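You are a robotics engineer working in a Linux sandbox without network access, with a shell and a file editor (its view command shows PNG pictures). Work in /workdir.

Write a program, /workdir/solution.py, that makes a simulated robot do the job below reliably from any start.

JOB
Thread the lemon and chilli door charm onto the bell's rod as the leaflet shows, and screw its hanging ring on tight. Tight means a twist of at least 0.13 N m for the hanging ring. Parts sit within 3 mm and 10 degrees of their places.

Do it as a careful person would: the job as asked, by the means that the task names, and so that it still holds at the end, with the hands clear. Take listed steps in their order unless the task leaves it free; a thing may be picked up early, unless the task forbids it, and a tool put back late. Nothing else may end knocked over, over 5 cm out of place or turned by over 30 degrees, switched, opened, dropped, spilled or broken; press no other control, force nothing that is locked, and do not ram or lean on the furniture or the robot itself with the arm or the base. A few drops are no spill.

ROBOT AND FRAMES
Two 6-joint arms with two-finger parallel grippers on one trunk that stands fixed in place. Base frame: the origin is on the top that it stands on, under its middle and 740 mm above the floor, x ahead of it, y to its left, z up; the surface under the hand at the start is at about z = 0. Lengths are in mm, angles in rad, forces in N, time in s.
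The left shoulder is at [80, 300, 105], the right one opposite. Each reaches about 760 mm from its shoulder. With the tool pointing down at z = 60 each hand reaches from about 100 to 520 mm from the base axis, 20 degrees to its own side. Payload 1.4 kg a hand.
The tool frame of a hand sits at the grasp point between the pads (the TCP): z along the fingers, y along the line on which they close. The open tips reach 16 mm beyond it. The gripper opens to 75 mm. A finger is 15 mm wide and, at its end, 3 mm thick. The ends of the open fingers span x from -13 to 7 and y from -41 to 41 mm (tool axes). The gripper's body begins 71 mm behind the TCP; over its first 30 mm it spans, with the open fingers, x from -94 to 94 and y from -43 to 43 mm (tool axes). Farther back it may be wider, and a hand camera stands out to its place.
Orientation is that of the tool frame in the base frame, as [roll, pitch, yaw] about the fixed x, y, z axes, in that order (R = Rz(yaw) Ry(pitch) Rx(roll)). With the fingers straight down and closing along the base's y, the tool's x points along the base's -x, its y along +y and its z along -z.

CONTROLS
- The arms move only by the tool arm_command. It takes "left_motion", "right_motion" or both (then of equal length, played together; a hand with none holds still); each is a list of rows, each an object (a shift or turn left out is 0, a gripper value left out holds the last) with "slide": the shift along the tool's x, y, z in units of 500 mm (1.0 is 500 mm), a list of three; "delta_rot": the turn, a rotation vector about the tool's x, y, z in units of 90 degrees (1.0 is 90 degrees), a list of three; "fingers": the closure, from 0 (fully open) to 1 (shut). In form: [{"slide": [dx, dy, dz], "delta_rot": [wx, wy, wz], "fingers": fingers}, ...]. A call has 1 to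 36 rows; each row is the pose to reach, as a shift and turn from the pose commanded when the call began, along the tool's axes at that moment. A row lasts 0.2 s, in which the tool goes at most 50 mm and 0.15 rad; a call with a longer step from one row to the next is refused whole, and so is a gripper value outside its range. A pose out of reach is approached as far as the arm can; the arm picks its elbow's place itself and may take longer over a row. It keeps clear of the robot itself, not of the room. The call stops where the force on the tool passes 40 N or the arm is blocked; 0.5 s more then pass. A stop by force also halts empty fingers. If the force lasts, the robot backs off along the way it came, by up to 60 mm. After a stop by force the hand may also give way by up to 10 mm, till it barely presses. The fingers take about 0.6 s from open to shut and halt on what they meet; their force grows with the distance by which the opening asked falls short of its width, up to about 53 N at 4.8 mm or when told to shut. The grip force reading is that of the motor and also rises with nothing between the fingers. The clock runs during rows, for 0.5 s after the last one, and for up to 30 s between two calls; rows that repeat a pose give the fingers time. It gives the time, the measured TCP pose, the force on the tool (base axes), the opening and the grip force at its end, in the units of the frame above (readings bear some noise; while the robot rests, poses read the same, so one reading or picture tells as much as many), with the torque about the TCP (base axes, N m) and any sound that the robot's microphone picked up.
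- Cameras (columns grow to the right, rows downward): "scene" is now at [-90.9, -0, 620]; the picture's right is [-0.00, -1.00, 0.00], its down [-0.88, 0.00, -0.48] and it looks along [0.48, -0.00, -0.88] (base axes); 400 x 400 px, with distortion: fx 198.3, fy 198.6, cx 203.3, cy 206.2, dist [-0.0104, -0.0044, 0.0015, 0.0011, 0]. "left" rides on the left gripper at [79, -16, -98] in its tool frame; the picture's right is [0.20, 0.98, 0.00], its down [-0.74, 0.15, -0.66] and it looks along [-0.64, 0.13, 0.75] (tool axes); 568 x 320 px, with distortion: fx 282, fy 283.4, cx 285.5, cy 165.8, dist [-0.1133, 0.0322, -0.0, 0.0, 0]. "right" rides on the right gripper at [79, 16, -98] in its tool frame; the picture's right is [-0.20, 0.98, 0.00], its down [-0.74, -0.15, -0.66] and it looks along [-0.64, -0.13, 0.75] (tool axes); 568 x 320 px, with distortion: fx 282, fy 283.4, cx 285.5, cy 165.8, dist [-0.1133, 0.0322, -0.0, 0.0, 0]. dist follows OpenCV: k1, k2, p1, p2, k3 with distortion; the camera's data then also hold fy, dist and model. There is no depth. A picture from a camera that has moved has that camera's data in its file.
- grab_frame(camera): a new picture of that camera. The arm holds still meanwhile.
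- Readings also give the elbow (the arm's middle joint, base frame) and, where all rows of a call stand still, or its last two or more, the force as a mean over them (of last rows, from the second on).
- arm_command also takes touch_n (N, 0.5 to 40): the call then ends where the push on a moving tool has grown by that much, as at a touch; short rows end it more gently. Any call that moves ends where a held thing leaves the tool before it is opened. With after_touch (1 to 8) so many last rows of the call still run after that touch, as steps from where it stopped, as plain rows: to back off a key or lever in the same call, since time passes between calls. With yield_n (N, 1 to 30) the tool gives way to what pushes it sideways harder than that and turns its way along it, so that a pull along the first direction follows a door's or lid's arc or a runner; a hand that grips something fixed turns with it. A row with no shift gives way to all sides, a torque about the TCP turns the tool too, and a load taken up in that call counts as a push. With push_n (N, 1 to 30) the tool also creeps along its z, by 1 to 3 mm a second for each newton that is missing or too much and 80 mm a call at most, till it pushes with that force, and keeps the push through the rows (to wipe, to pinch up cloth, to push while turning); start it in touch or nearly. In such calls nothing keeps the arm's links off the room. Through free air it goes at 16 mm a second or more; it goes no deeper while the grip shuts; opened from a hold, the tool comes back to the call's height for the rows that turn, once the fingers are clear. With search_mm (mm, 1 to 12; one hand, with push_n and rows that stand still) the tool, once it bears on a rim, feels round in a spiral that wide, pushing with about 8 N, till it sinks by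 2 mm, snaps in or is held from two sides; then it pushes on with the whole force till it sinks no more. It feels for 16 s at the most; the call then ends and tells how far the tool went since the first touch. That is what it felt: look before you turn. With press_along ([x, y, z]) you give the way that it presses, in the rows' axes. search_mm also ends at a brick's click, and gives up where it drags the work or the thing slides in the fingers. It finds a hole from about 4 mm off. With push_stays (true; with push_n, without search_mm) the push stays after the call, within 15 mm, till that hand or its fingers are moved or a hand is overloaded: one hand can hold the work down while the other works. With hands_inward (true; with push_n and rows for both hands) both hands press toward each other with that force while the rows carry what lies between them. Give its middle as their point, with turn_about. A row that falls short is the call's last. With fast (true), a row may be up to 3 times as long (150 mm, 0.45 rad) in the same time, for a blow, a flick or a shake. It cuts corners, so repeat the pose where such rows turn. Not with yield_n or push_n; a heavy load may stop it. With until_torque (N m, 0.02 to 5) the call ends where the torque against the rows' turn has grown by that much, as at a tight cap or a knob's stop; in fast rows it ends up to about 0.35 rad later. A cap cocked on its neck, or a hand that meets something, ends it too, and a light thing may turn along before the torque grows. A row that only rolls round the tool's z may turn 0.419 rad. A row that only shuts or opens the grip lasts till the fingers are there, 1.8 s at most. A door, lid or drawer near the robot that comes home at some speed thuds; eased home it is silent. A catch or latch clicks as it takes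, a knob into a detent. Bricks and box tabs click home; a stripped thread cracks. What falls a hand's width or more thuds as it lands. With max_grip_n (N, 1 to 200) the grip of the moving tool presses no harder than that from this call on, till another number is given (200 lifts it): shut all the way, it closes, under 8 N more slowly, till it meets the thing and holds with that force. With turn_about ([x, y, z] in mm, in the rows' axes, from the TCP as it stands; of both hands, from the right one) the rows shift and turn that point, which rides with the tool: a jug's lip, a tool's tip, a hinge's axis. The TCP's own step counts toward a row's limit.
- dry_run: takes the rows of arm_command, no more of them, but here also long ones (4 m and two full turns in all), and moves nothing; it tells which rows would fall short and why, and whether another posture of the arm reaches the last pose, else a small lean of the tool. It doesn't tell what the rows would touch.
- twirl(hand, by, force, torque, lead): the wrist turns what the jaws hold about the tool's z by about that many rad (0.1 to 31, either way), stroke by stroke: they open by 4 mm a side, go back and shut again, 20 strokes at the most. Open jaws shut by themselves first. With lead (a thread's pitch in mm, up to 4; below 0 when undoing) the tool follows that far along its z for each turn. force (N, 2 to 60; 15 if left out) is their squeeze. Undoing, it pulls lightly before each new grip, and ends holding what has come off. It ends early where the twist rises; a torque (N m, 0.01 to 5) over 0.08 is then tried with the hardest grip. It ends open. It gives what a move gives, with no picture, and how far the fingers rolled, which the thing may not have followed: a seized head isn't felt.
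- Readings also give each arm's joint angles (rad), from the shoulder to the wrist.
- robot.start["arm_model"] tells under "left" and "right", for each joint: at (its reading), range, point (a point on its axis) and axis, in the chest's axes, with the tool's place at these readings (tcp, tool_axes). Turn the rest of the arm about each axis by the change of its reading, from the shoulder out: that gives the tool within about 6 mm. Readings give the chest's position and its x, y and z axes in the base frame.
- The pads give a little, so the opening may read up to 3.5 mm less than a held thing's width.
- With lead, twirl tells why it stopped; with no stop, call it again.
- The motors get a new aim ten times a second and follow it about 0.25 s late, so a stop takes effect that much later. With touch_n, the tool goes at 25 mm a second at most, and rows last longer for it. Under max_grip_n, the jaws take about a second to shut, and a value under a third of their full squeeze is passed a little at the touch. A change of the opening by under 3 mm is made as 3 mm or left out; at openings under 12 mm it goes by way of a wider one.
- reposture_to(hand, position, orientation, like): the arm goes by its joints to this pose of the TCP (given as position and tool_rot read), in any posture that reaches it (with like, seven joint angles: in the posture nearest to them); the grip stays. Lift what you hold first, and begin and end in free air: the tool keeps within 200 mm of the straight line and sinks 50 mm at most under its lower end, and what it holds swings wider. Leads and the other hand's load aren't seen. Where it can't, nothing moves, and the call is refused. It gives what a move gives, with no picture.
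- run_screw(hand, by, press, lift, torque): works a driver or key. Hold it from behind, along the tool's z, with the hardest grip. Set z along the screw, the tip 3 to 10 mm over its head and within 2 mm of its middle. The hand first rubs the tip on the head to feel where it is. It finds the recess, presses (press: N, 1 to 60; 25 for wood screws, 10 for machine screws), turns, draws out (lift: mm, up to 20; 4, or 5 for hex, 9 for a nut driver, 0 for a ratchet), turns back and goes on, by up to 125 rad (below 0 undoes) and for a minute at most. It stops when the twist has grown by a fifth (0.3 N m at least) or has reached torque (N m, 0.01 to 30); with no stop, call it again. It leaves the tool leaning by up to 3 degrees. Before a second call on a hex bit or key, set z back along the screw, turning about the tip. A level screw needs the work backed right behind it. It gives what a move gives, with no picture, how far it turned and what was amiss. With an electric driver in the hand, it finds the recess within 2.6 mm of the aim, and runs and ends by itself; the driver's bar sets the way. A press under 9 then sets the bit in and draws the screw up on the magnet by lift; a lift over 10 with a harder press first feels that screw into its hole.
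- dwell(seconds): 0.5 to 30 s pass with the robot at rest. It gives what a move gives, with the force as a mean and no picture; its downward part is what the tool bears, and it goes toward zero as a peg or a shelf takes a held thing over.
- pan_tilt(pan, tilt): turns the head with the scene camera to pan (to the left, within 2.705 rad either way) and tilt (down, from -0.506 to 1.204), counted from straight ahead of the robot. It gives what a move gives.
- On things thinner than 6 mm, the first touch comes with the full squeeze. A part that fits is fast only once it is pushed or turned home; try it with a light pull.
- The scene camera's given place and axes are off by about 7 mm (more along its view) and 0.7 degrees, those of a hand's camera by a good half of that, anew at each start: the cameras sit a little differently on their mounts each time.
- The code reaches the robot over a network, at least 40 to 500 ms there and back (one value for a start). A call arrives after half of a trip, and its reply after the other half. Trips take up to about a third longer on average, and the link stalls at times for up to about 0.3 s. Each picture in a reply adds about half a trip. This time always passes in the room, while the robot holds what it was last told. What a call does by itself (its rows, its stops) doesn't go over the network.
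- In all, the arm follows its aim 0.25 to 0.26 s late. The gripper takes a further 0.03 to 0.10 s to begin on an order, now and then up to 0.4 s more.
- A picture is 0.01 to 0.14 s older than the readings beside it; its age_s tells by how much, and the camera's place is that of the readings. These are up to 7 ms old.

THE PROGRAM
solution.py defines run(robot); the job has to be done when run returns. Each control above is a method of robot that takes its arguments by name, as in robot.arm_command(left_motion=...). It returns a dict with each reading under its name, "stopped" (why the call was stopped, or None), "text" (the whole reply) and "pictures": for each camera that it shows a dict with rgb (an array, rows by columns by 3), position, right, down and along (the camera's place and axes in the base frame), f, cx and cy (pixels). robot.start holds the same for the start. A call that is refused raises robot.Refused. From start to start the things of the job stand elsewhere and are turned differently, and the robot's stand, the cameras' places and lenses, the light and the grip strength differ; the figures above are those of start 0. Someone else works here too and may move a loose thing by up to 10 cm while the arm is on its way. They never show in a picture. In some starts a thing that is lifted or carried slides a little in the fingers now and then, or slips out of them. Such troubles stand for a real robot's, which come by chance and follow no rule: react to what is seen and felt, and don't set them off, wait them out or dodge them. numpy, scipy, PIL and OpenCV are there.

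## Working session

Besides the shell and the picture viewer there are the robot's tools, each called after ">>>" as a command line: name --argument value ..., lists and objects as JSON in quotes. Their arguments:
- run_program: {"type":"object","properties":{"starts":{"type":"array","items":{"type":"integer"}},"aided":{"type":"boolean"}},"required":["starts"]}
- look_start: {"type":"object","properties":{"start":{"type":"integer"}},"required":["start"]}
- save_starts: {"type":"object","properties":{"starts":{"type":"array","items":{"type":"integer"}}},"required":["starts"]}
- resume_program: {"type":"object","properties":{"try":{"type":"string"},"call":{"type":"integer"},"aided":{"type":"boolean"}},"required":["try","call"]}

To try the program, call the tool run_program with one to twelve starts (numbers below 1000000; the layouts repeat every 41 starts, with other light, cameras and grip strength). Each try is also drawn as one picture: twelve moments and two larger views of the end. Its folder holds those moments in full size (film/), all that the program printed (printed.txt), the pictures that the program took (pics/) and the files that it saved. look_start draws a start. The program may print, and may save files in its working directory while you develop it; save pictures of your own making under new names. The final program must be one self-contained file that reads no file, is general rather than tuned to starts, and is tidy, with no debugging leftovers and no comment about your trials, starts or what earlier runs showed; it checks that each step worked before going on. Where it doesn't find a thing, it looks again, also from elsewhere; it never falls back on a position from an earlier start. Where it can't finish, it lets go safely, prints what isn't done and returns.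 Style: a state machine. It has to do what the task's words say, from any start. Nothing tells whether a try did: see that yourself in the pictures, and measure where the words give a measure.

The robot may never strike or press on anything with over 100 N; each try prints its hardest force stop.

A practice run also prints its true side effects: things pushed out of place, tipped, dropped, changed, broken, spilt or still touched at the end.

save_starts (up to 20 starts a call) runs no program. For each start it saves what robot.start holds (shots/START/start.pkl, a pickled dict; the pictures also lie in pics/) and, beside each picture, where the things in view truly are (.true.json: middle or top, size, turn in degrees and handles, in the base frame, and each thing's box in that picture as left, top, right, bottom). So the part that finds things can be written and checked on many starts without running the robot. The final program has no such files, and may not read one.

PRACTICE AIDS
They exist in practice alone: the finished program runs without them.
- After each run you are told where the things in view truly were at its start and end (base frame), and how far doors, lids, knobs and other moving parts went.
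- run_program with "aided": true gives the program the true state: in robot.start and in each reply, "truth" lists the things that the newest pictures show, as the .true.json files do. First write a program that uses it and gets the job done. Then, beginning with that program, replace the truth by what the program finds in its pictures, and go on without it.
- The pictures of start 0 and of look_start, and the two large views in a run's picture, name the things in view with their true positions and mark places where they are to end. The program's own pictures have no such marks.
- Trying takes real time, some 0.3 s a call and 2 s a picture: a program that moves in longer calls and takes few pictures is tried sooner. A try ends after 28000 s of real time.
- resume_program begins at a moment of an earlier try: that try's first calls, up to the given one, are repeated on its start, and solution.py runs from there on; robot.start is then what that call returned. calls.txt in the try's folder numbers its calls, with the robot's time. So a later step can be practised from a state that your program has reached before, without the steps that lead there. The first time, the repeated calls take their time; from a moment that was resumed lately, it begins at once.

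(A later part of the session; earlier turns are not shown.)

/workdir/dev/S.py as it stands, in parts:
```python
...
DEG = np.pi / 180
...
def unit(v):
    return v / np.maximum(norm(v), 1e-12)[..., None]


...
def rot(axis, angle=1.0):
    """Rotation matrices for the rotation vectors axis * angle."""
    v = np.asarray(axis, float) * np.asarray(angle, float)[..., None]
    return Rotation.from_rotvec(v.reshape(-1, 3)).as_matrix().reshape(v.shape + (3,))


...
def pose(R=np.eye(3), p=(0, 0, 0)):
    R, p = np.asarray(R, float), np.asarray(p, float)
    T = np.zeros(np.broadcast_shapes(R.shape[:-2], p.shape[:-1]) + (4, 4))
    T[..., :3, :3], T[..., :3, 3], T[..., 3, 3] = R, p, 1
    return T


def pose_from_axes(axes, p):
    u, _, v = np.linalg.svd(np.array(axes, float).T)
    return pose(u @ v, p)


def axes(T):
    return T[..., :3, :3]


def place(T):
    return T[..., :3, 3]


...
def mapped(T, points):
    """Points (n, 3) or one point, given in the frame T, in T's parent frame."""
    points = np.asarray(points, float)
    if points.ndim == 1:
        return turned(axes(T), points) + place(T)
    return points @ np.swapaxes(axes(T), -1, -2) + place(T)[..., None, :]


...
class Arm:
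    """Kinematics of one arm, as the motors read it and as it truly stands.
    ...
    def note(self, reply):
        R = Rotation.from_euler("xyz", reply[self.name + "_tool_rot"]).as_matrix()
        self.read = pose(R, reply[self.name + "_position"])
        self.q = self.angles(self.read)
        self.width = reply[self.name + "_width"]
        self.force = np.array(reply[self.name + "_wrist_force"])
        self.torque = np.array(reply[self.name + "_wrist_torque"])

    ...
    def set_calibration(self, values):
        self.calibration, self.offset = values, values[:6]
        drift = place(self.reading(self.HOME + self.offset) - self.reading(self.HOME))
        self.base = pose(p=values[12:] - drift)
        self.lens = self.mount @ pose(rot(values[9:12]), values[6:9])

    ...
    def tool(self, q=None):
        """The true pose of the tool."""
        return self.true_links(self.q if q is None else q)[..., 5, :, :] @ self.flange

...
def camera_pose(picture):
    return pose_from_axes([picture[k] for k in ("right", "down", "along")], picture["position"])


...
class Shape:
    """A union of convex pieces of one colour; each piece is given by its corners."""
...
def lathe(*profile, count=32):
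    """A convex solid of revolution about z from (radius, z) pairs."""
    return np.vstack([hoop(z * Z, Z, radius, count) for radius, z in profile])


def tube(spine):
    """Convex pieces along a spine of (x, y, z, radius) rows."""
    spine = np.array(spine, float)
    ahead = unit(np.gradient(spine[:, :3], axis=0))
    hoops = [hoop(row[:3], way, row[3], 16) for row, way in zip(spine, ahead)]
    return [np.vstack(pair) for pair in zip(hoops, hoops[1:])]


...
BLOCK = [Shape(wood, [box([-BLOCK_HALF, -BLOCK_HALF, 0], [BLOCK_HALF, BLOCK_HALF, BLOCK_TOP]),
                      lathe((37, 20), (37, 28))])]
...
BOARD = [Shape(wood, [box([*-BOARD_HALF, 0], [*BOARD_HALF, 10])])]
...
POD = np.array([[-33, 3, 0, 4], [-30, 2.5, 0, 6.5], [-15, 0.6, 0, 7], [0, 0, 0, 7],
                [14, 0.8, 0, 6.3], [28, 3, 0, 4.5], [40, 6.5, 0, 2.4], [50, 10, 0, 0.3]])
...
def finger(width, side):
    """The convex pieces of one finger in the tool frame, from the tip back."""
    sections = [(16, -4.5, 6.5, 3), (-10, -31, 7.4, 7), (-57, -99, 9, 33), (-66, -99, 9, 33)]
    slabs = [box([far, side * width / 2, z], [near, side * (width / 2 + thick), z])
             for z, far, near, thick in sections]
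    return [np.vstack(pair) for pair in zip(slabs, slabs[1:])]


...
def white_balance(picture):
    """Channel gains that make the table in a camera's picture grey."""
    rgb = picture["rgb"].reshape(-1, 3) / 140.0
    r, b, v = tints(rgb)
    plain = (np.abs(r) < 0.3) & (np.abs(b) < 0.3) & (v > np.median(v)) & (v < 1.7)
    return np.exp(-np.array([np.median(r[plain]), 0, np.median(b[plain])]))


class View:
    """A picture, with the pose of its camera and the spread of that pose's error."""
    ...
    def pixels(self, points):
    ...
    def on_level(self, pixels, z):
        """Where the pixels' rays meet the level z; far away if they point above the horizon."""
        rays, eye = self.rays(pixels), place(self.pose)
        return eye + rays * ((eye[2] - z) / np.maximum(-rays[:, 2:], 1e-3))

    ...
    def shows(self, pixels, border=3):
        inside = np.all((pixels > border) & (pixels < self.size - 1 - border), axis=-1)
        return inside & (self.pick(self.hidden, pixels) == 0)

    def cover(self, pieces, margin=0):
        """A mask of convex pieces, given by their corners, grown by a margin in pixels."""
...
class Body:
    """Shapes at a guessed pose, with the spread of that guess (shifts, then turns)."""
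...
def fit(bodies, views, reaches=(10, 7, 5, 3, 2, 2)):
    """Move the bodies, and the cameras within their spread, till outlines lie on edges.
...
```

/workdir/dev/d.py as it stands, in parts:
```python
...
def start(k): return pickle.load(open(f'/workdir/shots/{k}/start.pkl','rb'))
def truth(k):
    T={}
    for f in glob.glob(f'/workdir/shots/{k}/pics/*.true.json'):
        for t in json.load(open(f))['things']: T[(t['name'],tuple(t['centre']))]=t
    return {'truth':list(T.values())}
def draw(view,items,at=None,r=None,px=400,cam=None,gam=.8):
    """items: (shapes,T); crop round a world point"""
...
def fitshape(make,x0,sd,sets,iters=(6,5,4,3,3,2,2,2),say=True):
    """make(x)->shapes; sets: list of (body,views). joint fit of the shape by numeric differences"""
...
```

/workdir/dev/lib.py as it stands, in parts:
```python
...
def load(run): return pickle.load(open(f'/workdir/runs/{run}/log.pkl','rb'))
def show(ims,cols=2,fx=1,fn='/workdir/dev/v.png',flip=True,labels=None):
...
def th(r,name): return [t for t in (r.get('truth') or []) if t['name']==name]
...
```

```bash
cd /workdir/dev; cat > t3.py <<'E'
from d import *
L=load('010_start10'); st=L['shots'][0]['start']; c3=pickle.load(open('cal3.pkl','rb'))[31:].reshape(6,15)
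A={};G={}
for i,h in enumerate(('left','right')):
    a=A[h]=Arm(h,st); c=c3[4+i]; v=np.r_[c[:6]*DEG,c[6:9],c[9:12]*DEG,0,0,0]; a.set_calibration(v); v[12:]=c[12:]-[0,0,3.5]-place(a.base); a.set_calibration(v); print(v[12:]); G[h]=white_balance(st['pictures'][h])
V={}
for s in L['shots'][1:]:
    a=A[s['cam']]; a.note(s['r']); v=View(s['pic'],a.tool()@a.lens,G[a.name],(.8,.15*DEG))
    v.hidden=v.cover([mapped(a.tool(),p) for sd in(1,-1) for p in finger(a.width,sd)],2); V.setdefault(s['tag'],[]).append(v)
pickle.dump(V,open('v10.pkl','wb'))
print([(t['name'],t['centre'],t['yaw'],t['tilt']) for t in st['truth']])
ims=[]
b=Body(None,pose(p=[229,249,18]),(3,.001)); mk=lambda x:[Shape(black,[lathe((x[0],-x[3]),(x[1],-x[2]),(x[1],x[2]),(x[0],x[3]))])]
x=fitshape(mk,[6,11.5,4,8],1,[(b,V['bead'])]); print(place(b.pose)); c=fit([b],V['bead'],(2,2)); ims+=[draw(V['bead'][i],[(b.shapes,b.pose)],place(b.pose),20,300,c[i]) for i in(0,4,8)]
b=Body(None,pose(p=[228,185,35]),(3,.001)); mk=lambda x:[Shape(yellow,[lathe(*[(x[0]*np.cos(a)**x[2],x[1]*np.sin(a)) for a in np.linspace(-1.38,1.38,17)])])]
x=fitshape(mk,[22.5,25.3,1],[1,1,.2],[(b,V['lemon'])]); print(place(b.pose)); c=fit([b],V['lemon'],(2,2)); ims+=[draw(V['lemon'][i],[(b.shapes,b.pose)],place(b.pose),35,300,c[i]) for i in(0,1,3)]
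def mk(x):
    eye=np.array([[x[0]*np.sin(a),0,x[1]+x[0]*np.cos(a),x[2]] for a in np.linspace(0,2*np.pi,21)])
    return [Shape(brass,[lathe((x[3],-6.5),(x[3],x[4]))]+tube(eye))]
best=None
for yaw in range(0,360,20):
    R=rot(Z,yaw*DEG)@rot(X,80*DEG); b=Body(mk([12.7,21,2.8,7.5,6.5]),pose(R,np.array([190,96,11])-15*R[:,2]),(5,.3)); fit([b],V['ring'][:4],(14,10,7,5,3,2))
    if best is None or b.support>best.support: best=b
b=best; x=fitshape(mk,[12.7,21,2.8,7.5,6.5],1,[(b,V['ring'])]); print(b.pose,mapped(b.pose,[0,0,15])); c=fit([b],V['ring'],(2,2)); ims+=[draw(V['ring'][i],[(b.shapes,b.pose)],mapped(b.pose,[0,0,15]),30,300,c[i]) for i in range(6)]
mk=lambda x:[Shape(brass,[lathe((x[0],120),(x[0],208-x[1]),(x[2],208),count=16)])]
b=Body(None,pose(p=[236,-10,0]),(3,.001)); x=fitshape(mk,[2.7,4,.9],1,[(b,V['tip'])],(12,8,5,3,2,2,2)); print(place(b.pose)); c=fit([b],V['tip'],(2,2)); ims+=[draw(V['tip'][i],[(b.shapes,b.pose)],[236,-10,198],15,300,c[i]) for i in range(3)]
b=Body(BLOCK,pose(rot(Z,-90*DEG),[236,-10,0]),(3,.001)); c=fit([b],V['bell']); print(place(b.pose),b.support); ims+=[draw(V['bell'][i],[(b.shapes,b.pose)],[236,-10,30],90,300,c[i]) for i in range(2)]
ims.append(ims[-1]*0)
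XS=np.array([-33,-30,-22,-12,0,10,20,30,40,50.])
def mk(x):
    xs=XS.copy(); xs[0]=x[20]; xs[1]=x[20]+x[22]; xs[-1]=x[21]
    return [Shape(red,tube(np.c_[xs,x[:10],0*xs,x[10:20]]))]
x0=np.r_[np.interp(XS,POD[:,0],POD[:,1]),np.interp(XS,POD[:,0],POD[:,3]),-33,50,3]
b=Body(mk(x0),pose(rot(Z,-90*DEG),[278,-210,11]),(4,4,1,.01,.01,.3)); fit([b],V['chilli'],(14,10,7,5))
x=fitshape(mk,x0,np.r_[[2]*20,3,3,1],[(b,V['chilli'])],(6,6,5,5,4,3,3,2,2,2)); print(b.pose); c=fit([b],V['chilli'],(2,2)); ims+=[draw(V['chilli'][i],[(b.shapes,b.pose)],place(b.pose),58,300,c[i]) for i in range(6)]
pickle.dump((b.pose,c,x),open('ch.pkl','wb'))
show(ims,6)
E
time python t3.py
```

```text
[0.2  1.42 0.12]
[ 0.1   0.84 -1.03]
[('coal bead', [229.0, 249.0, 18.0], 174.0, 0), ('resin lemon', [228.0, 185.0, 35.0], -57.0, 0), ('resin chilli', [192.0, -208.0, 11.0], -84.0, 0), ('resin chilli', [321.0, -209.0, 11.0], -95.0, 0), ('resin chilli', [231.0, -211.0, 11.0], 86.0, 0), ('resin chilli', [278.0, -209.0, 11.0], -86.0, 0), ('resin chilli', [360.0, -211.0, 11.0], 94.0, 0), ('hanging ring', [190.0, 96.0, 11.0], 129.0, 80), ('chilli tray', [276.0, -210.0, 6.0], -90.0, 0), ('lemon board', [246.0, 190.0, 12.0], -90.0, 0), ('charm leaflet', [547.0, 90.0, 133.0], -93.0, 0), ('bell rod', [236.0, -10.0, 114.0], -90.0, 0), ('threading block', [236.0, -10.0, 14.0], -90.0, 0)]
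x [ 6.   11.51  4.04  8.  ] 
sd [1.   0.04 0.07 1.  ] medres 0.11 support 0.9
[226.22 251.    17.33]
x [22.66 26.    0.85] 
sd [0.1  0.22 0.02] medres 0.14 support 0.92
[225.22 187.11  34.62]
x [12.01 20.71  2.8   7.43  7.21] 
sd [0.06 0.15 0.02 0.05 0.2 ] medres 0.26 support 0.91
[[ -0.57   0.09   0.82 173.92]
 [  0.73  -0.41   0.55  90.2 ]
 [  0.39   0.91   0.16   8.32]
 [  0.     0.     0.     1.  ]] [186.15  98.53  10.78]
x [2.46 3.05 0.99] 
sd [0.03 0.35 0.2 ] medres 0.25 support 0.96
[235.54  -7.55  -0.8 ]
[230.92  -9.85  -1.83] 0.8408382350800631
x [  2.43   2.29   1.27   0.49   0.02   0.45   1.69   3.71   6.32   9.98   4.22   7.26   8.38   8.16   8.42   7.92   6.8    5.04   2.91   0.56 -32.66  50.56   3.24] 
sd [0.89 0.84 0.77 0.69 0.63 0.63 0.67 0.74 0.85 0.97 0.28 0.1  0.06 0.05 0.05 0.06 0.06 0.06 0.08 0.17 0.25 0.52 0.22] medres 0.22 support 0.95
[[   0.09    1.      0.    272.65]
 [  -1.      0.09    0.   -206.61]
 [   0.     -0.      1.      8.62]
 [   0.      0.      0.      1.  ]]
real	0m6.171s
user	0m8.761s
sys	0m0.591s
```

View /workdir/dev/v.png

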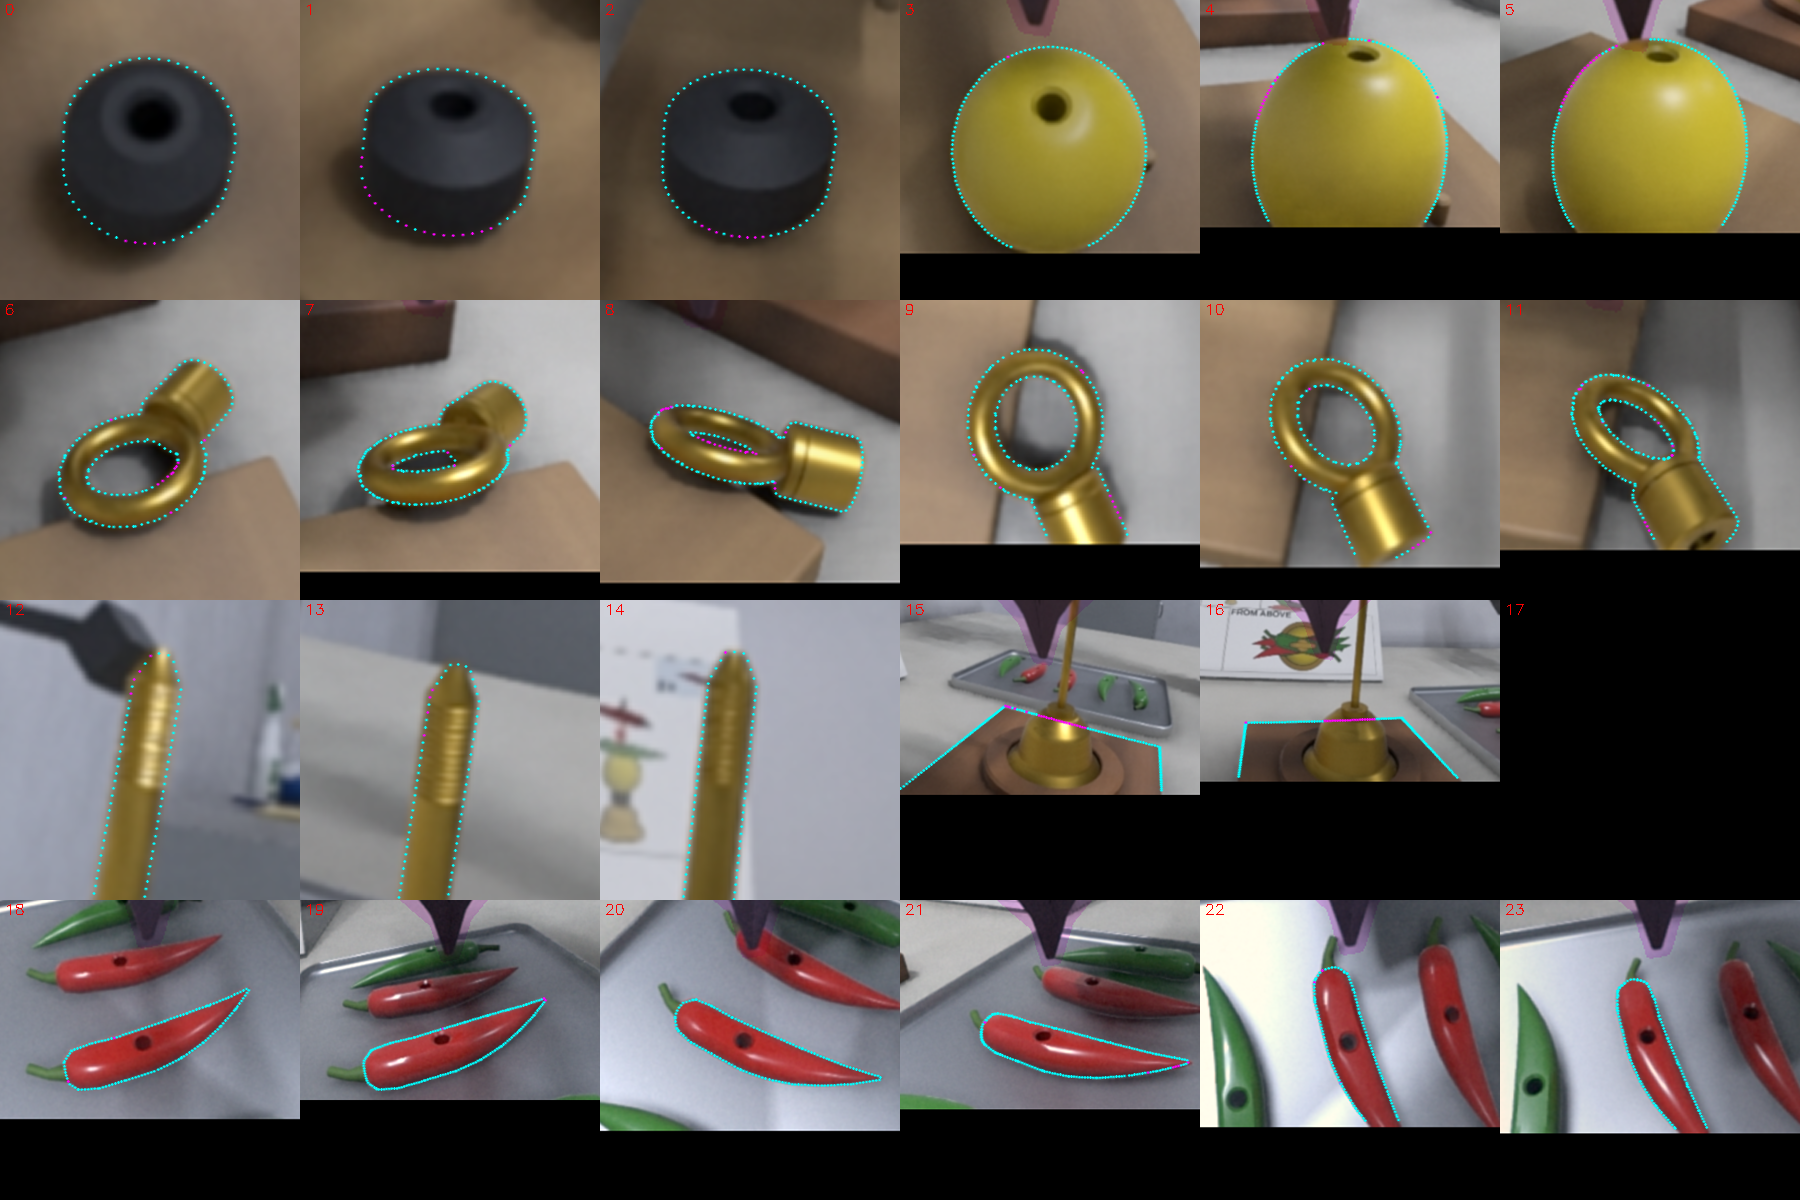

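```bash
cd /workdir/dev; cat > t4.py <<'E'
from d import *
V=pickle.load(open('v10.pkl','rb')); T,c,x=pickle.load(open('ch.pkl','rb'))
XS=np.array([-33,-30,-22,-12,0,10,20,30,40,50.])
def mk(x,col=red):
    xs=XS.copy(); xs[0]=x[20]; xs[1]=x[20]+x[22]; xs[-1]=x[21]
    P=tube(np.c_[xs,x[:10],0*xs,x[10:20]]); return [Shape(col,[p*[1,1,x[23]] for p in P])]
x0=np.r_[x,0.85]
b=Body(mk(x0),T,(4,4,3,.03,.03,.3)); vs=V['chilli']
x=fitshape(mk,x0,np.r_[[2]*20,3,3,1,.2],[(b,vs)],(4,3,3,2,2,2,2)); print(b.pose); c=fit([b],vs,(2,2))
ims=[]
for v,cam in zip(vs,c):
    v.pose=cam
    k=8; gx,gy=np.meshgrid(np.arange(-56*k,56*k)/k,-np.arange(-14*k,12*k)/k)
    for z in(7,0):
        P=mapped(b.pose,np.c_[gx.ravel(),gy.ravel(),np.full(gx.size,z)]); im=cv2.remap(v.image,v.pixels(P).reshape(*gx.shape,2).astype(np.float32),None,cv2.INTER_CUBIC)
        if z==7:
            m=(np.hypot(gx,gy)<7); w=np.clip(np.percentile(im[...,0][m],70)*.7-im[...,0],0,None)*m; print('hole',(w*gx).sum()/w.sum(),(w*gy).sum()/w.sum(),np.sqrt((w>0).sum()/np.pi)/k,(axes(b.pose).T@unit(place(cam)-place(b.pose))))
        im=(255*np.clip(im*.7,0,1)**.8).astype(np.uint8); im[(gx%10==0)|(gy%10==0)]=[0,255,255]
        if len(ims)<10: ims.append(im)
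show(ims,2,flip=False)
def mk(x):
    eye=np.array([[x[0]*np.sin(a),0,x[1]+x[0]*np.cos(a),x[2]] for a in np.arange(-1,26)*2*np.pi/24])
    return [Shape(brass,[lathe((x[3],-6.5),(x[3],x[4]))]+tube(eye)[1:-1])]
b=Body(None,pose_from_axes(np.array([[-.57,.73,.39],[.09,-.41,.91],[.82,.55,.16]]),[173.9,90.2,8.3]),(3,.1))
x=fitshape(mk,[12.2,21,2.8,7.5,7],1,[(b,V['ring'])])
E
time python t4.py
```

```text
x [  2.45   2.38   1.45   0.61   0.07   0.43   1.6    3.57   6.16   9.94   4.19   7.19   8.43   8.2    8.45   8.02   6.96   5.24   3.13   0.75 -32.03  51.15   3.02   1.  ] 
sd [0.93 0.88 0.8  0.7  0.63 0.63 0.68 0.77 0.89 1.02 0.31 0.11 0.07 0.06 0.06 0.06 0.06 0.07 0.08 0.16 0.27 0.54 0.22 0.01] medres 0.21 support 0.96
[[   0.09    0.99    0.03  272.71]
 [  -1.      0.09    0.01 -205.78]
 [   0.01   -0.03    1.      7.92]
 [   0.      0.      0.      1.  ]]
hole -1.6086483858563903 -0.5526769386957908 3.1962099289175345 [-0.12 -0.5   0.86]
hole -1.3966921040317246 -0.1653570195882831 3.702326224657882 [-0.14 -0.75  0.64]
hole -1.5054236459717862 -0.5674084522504854 3.452781481063823 [ 0.15 -0.35  0.92]
hole -0.842911562198463 -0.917563783116542 3.5451751596060963 [ 0.42 -0.64  0.64]
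hole -1.2921614617509614 -0.2708336856055315 3.835607520596584 [ 0.07 -0.13  0.99]
hole -0.580445059825708 0.03309054598791753 3.711047853291651 [ 0.49 -0.15  0.86]
hole -0.3922381188833711 -0.27612717591194247 3.363766004858161 [ 0.74 -0.19  0.64]
hole -1.41692903669994 -0.2758265817506672 3.619453170473633 [-0.29 -0.16  0.94]
hole -1.5256349125218904 -0.2869208498841501 3.4578194139918064 [-0.62 -0.41  0.67]
hole -0.698464540028985 0.19054408155061328 3.3770469927036295 [-0.62  0.02  0.79]
x [11.99 20.72  2.81  7.43  7.26] 
sd [0.05 0.14 0.02 0.05 0.19] medres 0.25 support 0.91
real	0m2.905s
user	0m5.100s
sys	0m0.187s
```

View /workdir/dev/v.png

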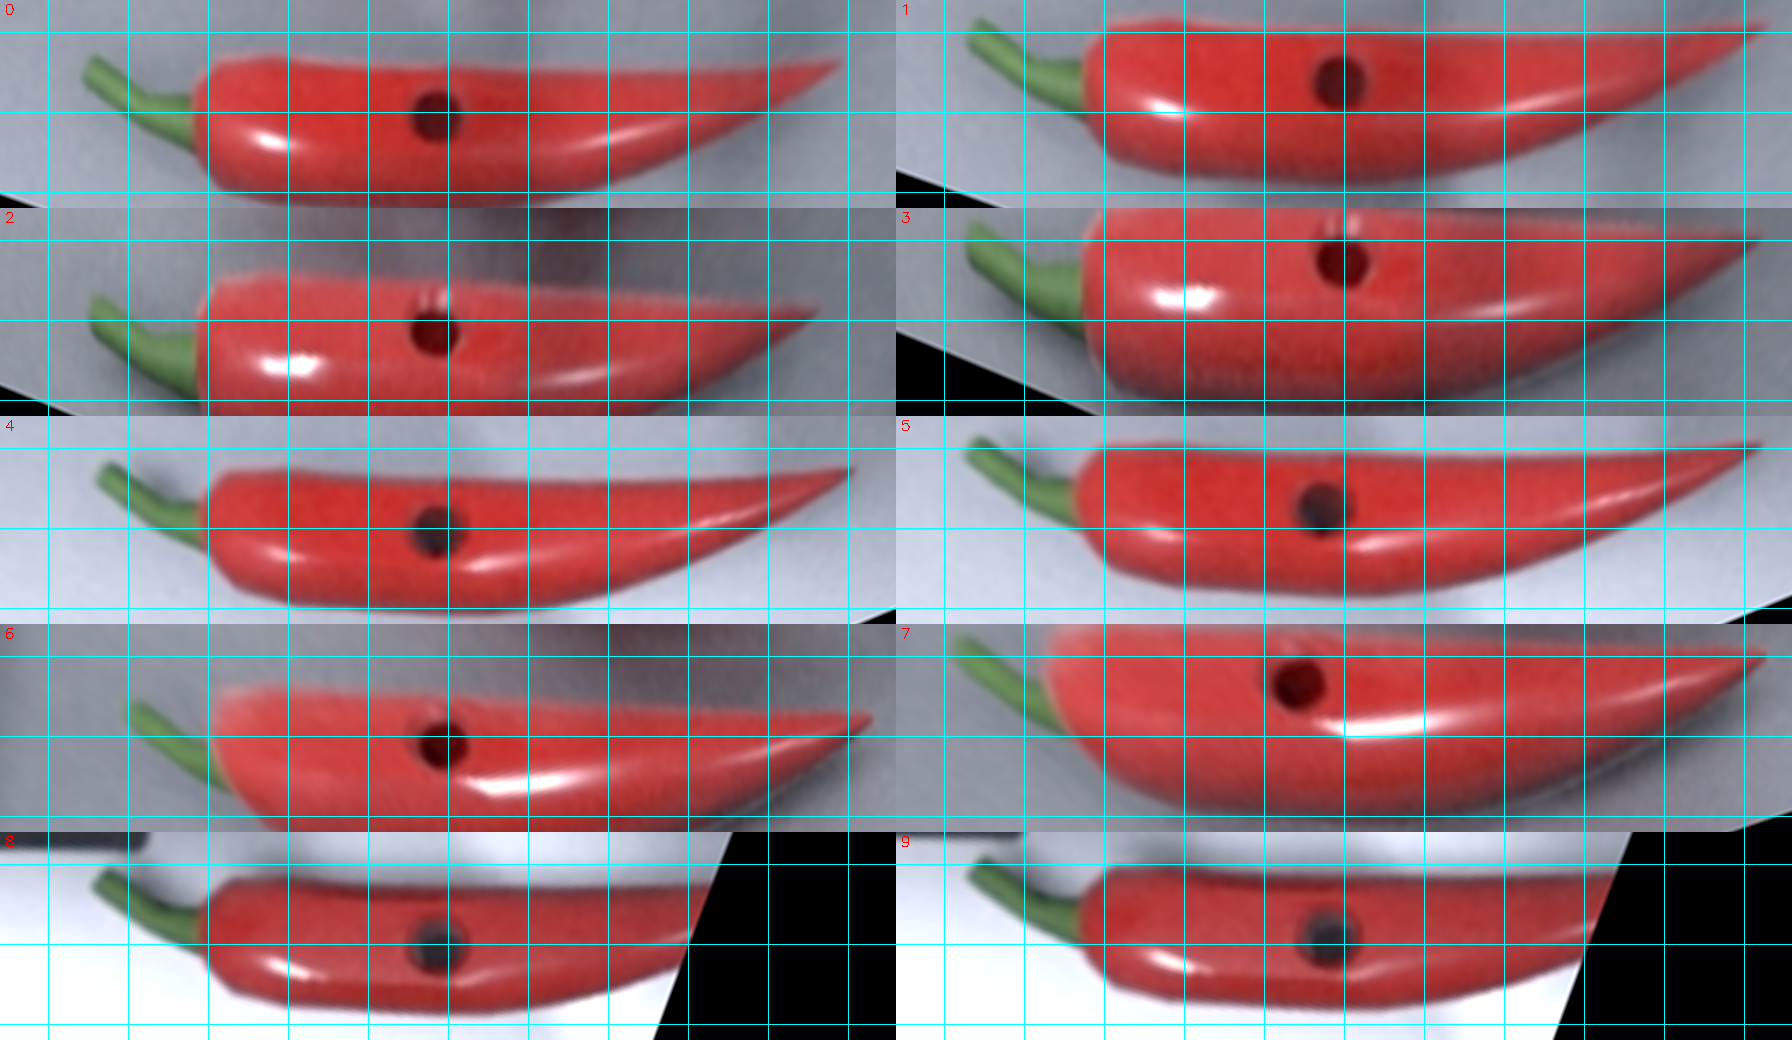

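```bash
cd /workdir/dev; cat > t5.py <<'E'
from d import *
ims=[]
for k in (0,1,3,4,6,9,13,20,32,34,37,40):
    st=start(k); p=st['pictures']['scene']; v=View(p,camera_pose(p),white_balance(p))
    t=th(truth(k),'lemon board')[0]; T=pose(rot(Z,t['yaw']*DEG),[*t['centre'][:2],0])
    gx,gy=np.meshgrid(np.arange(-110,110,.7),-np.arange(-110,110,.7)); P=mapped(T,np.c_[gx.ravel(),gy.ravel(),np.full(gx.size,10)])
    im=cv2.remap(p['rgb'],v.pixels(P).reshape(*gx.shape,2).astype(np.float32),None,cv2.INTER_CUBIC); ims.append((255*(im/200).clip(0,1)**.8).astype(np.uint8))
st=start(0); p=st['pictures']['scene']; v=View(p,camera_pose(p),white_balance(p))
gx,gy=np.meshgrid(np.arange(-1000,1000,3.2),-np.arange(-300,1000,4.14)); P=np.c_[gy.ravel()*0+gy.ravel()+700,-gx.ravel(),np.zeros(gx.size)]
im=cv2.remap(p['rgb'],v.pixels(P).reshape(*gx.shape,2).astype(np.float32),None,cv2.INTER_CUBIC)
show([im],1,2,fn='v2.png',flip=False)
show(ims,6,flip=False)
for k in (0,3,7):
  st=start(k)
  p=st['pictures']['scene']; v=View(p,camera_pose(p),white_balance(p)); print(v.on_level(np.array([[200,333.],[20,333],[380,335]]),0))
E
python t5.py; python - <<'E'
import cv2,numpy as np
a=cv2.imread('/workdir/dev/v.png');b=cv2.imread('/workdir/dev/v2.png')
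b=np.pad(b,((0,0),(0,a.shape[1]-b.shape[1]),(0,0))); cv2.imwrite('/workdir/dev/v.png',np.vstack([a,b]))
E
```

```text
[[-132.33    8.98    0.  ]
 [-136.66  493.09    0.  ]
 [-140.24 -469.9     0.  ]]
[[-199.6     9.65    0.  ]
 [-207.56  536.93    0.  ]
 [-208.28 -511.24    0.  ]]
[[ -83.3    27.81    0.  ]
 [-211.17  552.85    0.  ]
 [  25.61 -494.15    0.  ]]
```

View /workdir/dev/v.png

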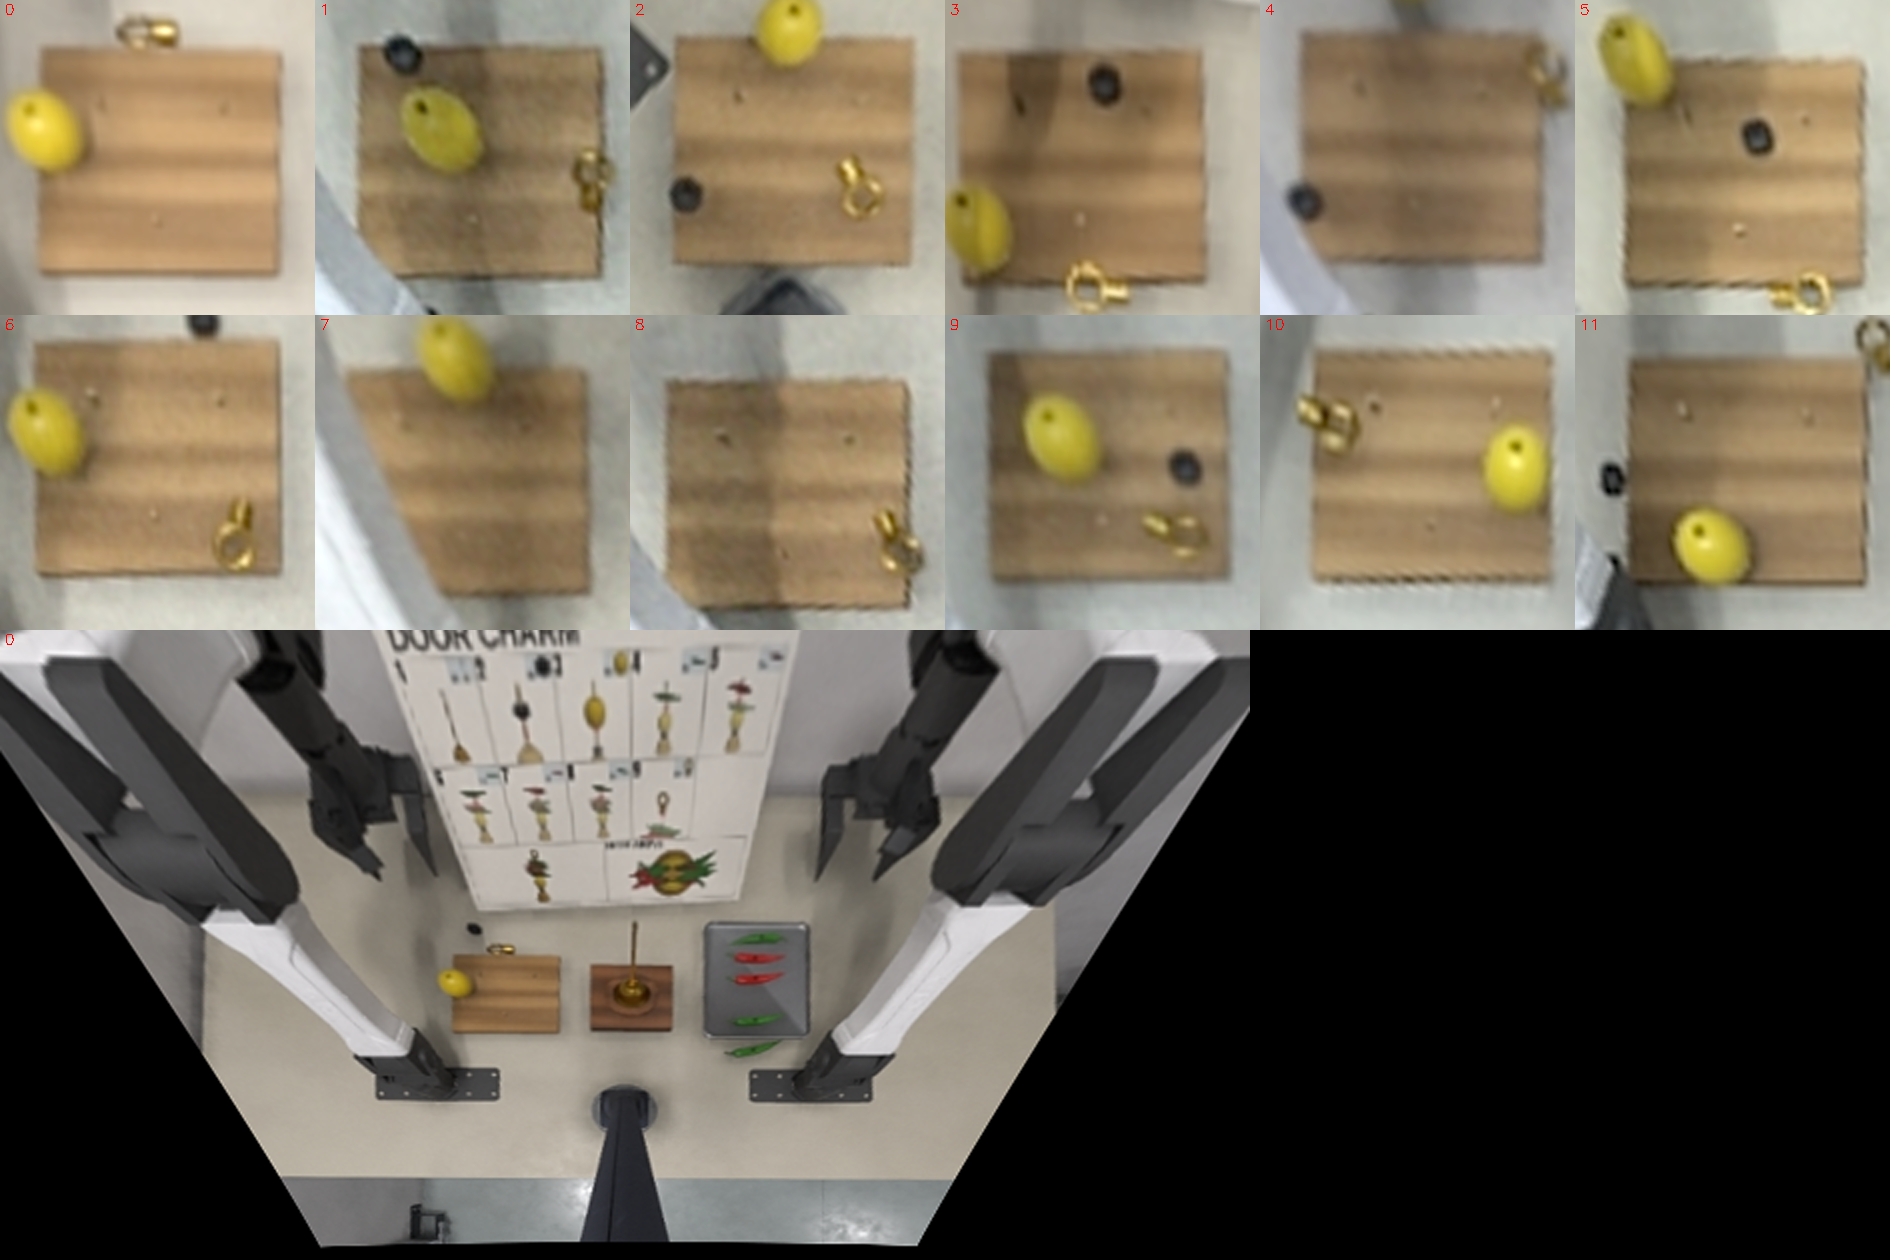

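```bash
cd /workdir/dev; cat > t5.py <<'E'
from d import *
im=cv2.imread('leafref.png').astype(np.float32)[12:765,17:1070]
bg=cv2.blur(cv2.dilate(im.min(2),np.ones((61,61))),(61,61)); ink=1-im.min(2)/bg
t=cv2.resize(ink,(42,21),interpolation=cv2.INTER_AREA)
for r in t: print('    "'+''.join('#' if v>.36 else '+' if v>.2 else '.' for v in r)+'",')
V=pickle.load(open('v10.pkl','rb'))
b=Body(BOARD,pose(rot(Z,-90*DEG),[243,192,0]),(4,4,1,.01,.01,.05)); vs=V['bead']+V['lemon']+V['ring']; c=fit([b],vs); print(b.pose,b.support)
gx,gy=np.meshgrid(np.arange(-90,90,.25),-np.arange(-90,90,.25)); o=[]
for z in(10,24):
    P=mapped(b.pose,np.c_[gx.ravel(),gy.ravel(),np.full(gx.size,z)]); acc=[]
    for v,cam in zip(vs,c):
        v.pose=cam; u=v.pixels(P); x=cv2.remap(v.image,u.reshape(*gx.shape,2).astype(np.float32),None,cv2.INTER_LINEAR); x[~v.shows(u).reshape(gx.shape)]=np.nan; acc.append(x)
    x=np.nan_to_num(np.nanmedian(acc,0)); x=(255*np.clip(x*.9,0,1)).astype(np.uint8); x[(gx%10==0)|(gy%10==0)]//=2; o.append(x)
show(o,2,flip=False)
E
python t5.py 2>&1 | grep -v Warn
```

```text
    ".++.+.+++.+.....++++......................",
    ".++++++++.+.++++++#+......................",
    ".+.......+.....##+.....#+#.....++#......+.",
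    "...............++......+.........+........",
    "............#+......##......#+......++....",
    "............#+.....+##......#.......#+....",
    "....+.......+.......+.......#.......#+....",
    "....##......##......++......#+......##....",
    ".+.....+++.....++#.....+.#.....++.........",
    ".+...............+............++..........",
    "....#+......#+......++.......+............",
    "...+##......##......##......+#............",
    "....#+......#+......++....................",
    "....#+......#+......++.....+#++...........",
    ".....................+++.+###++...........",
    "..........#+.................+##+.........",
    ".........###+.............+.########+.....",
    "..........##.............############.....",
    "..........##.............###########......",
    "..........##................######........",
    "..........+...................++..........",
[[ -0.     1.     0.02 242.49]
 [ -1.    -0.     0.   191.99]
 [  0.    -0.02   1.    -1.15]
 [  0.     0.     0.     1.  ]] 0.8936506475744017
```

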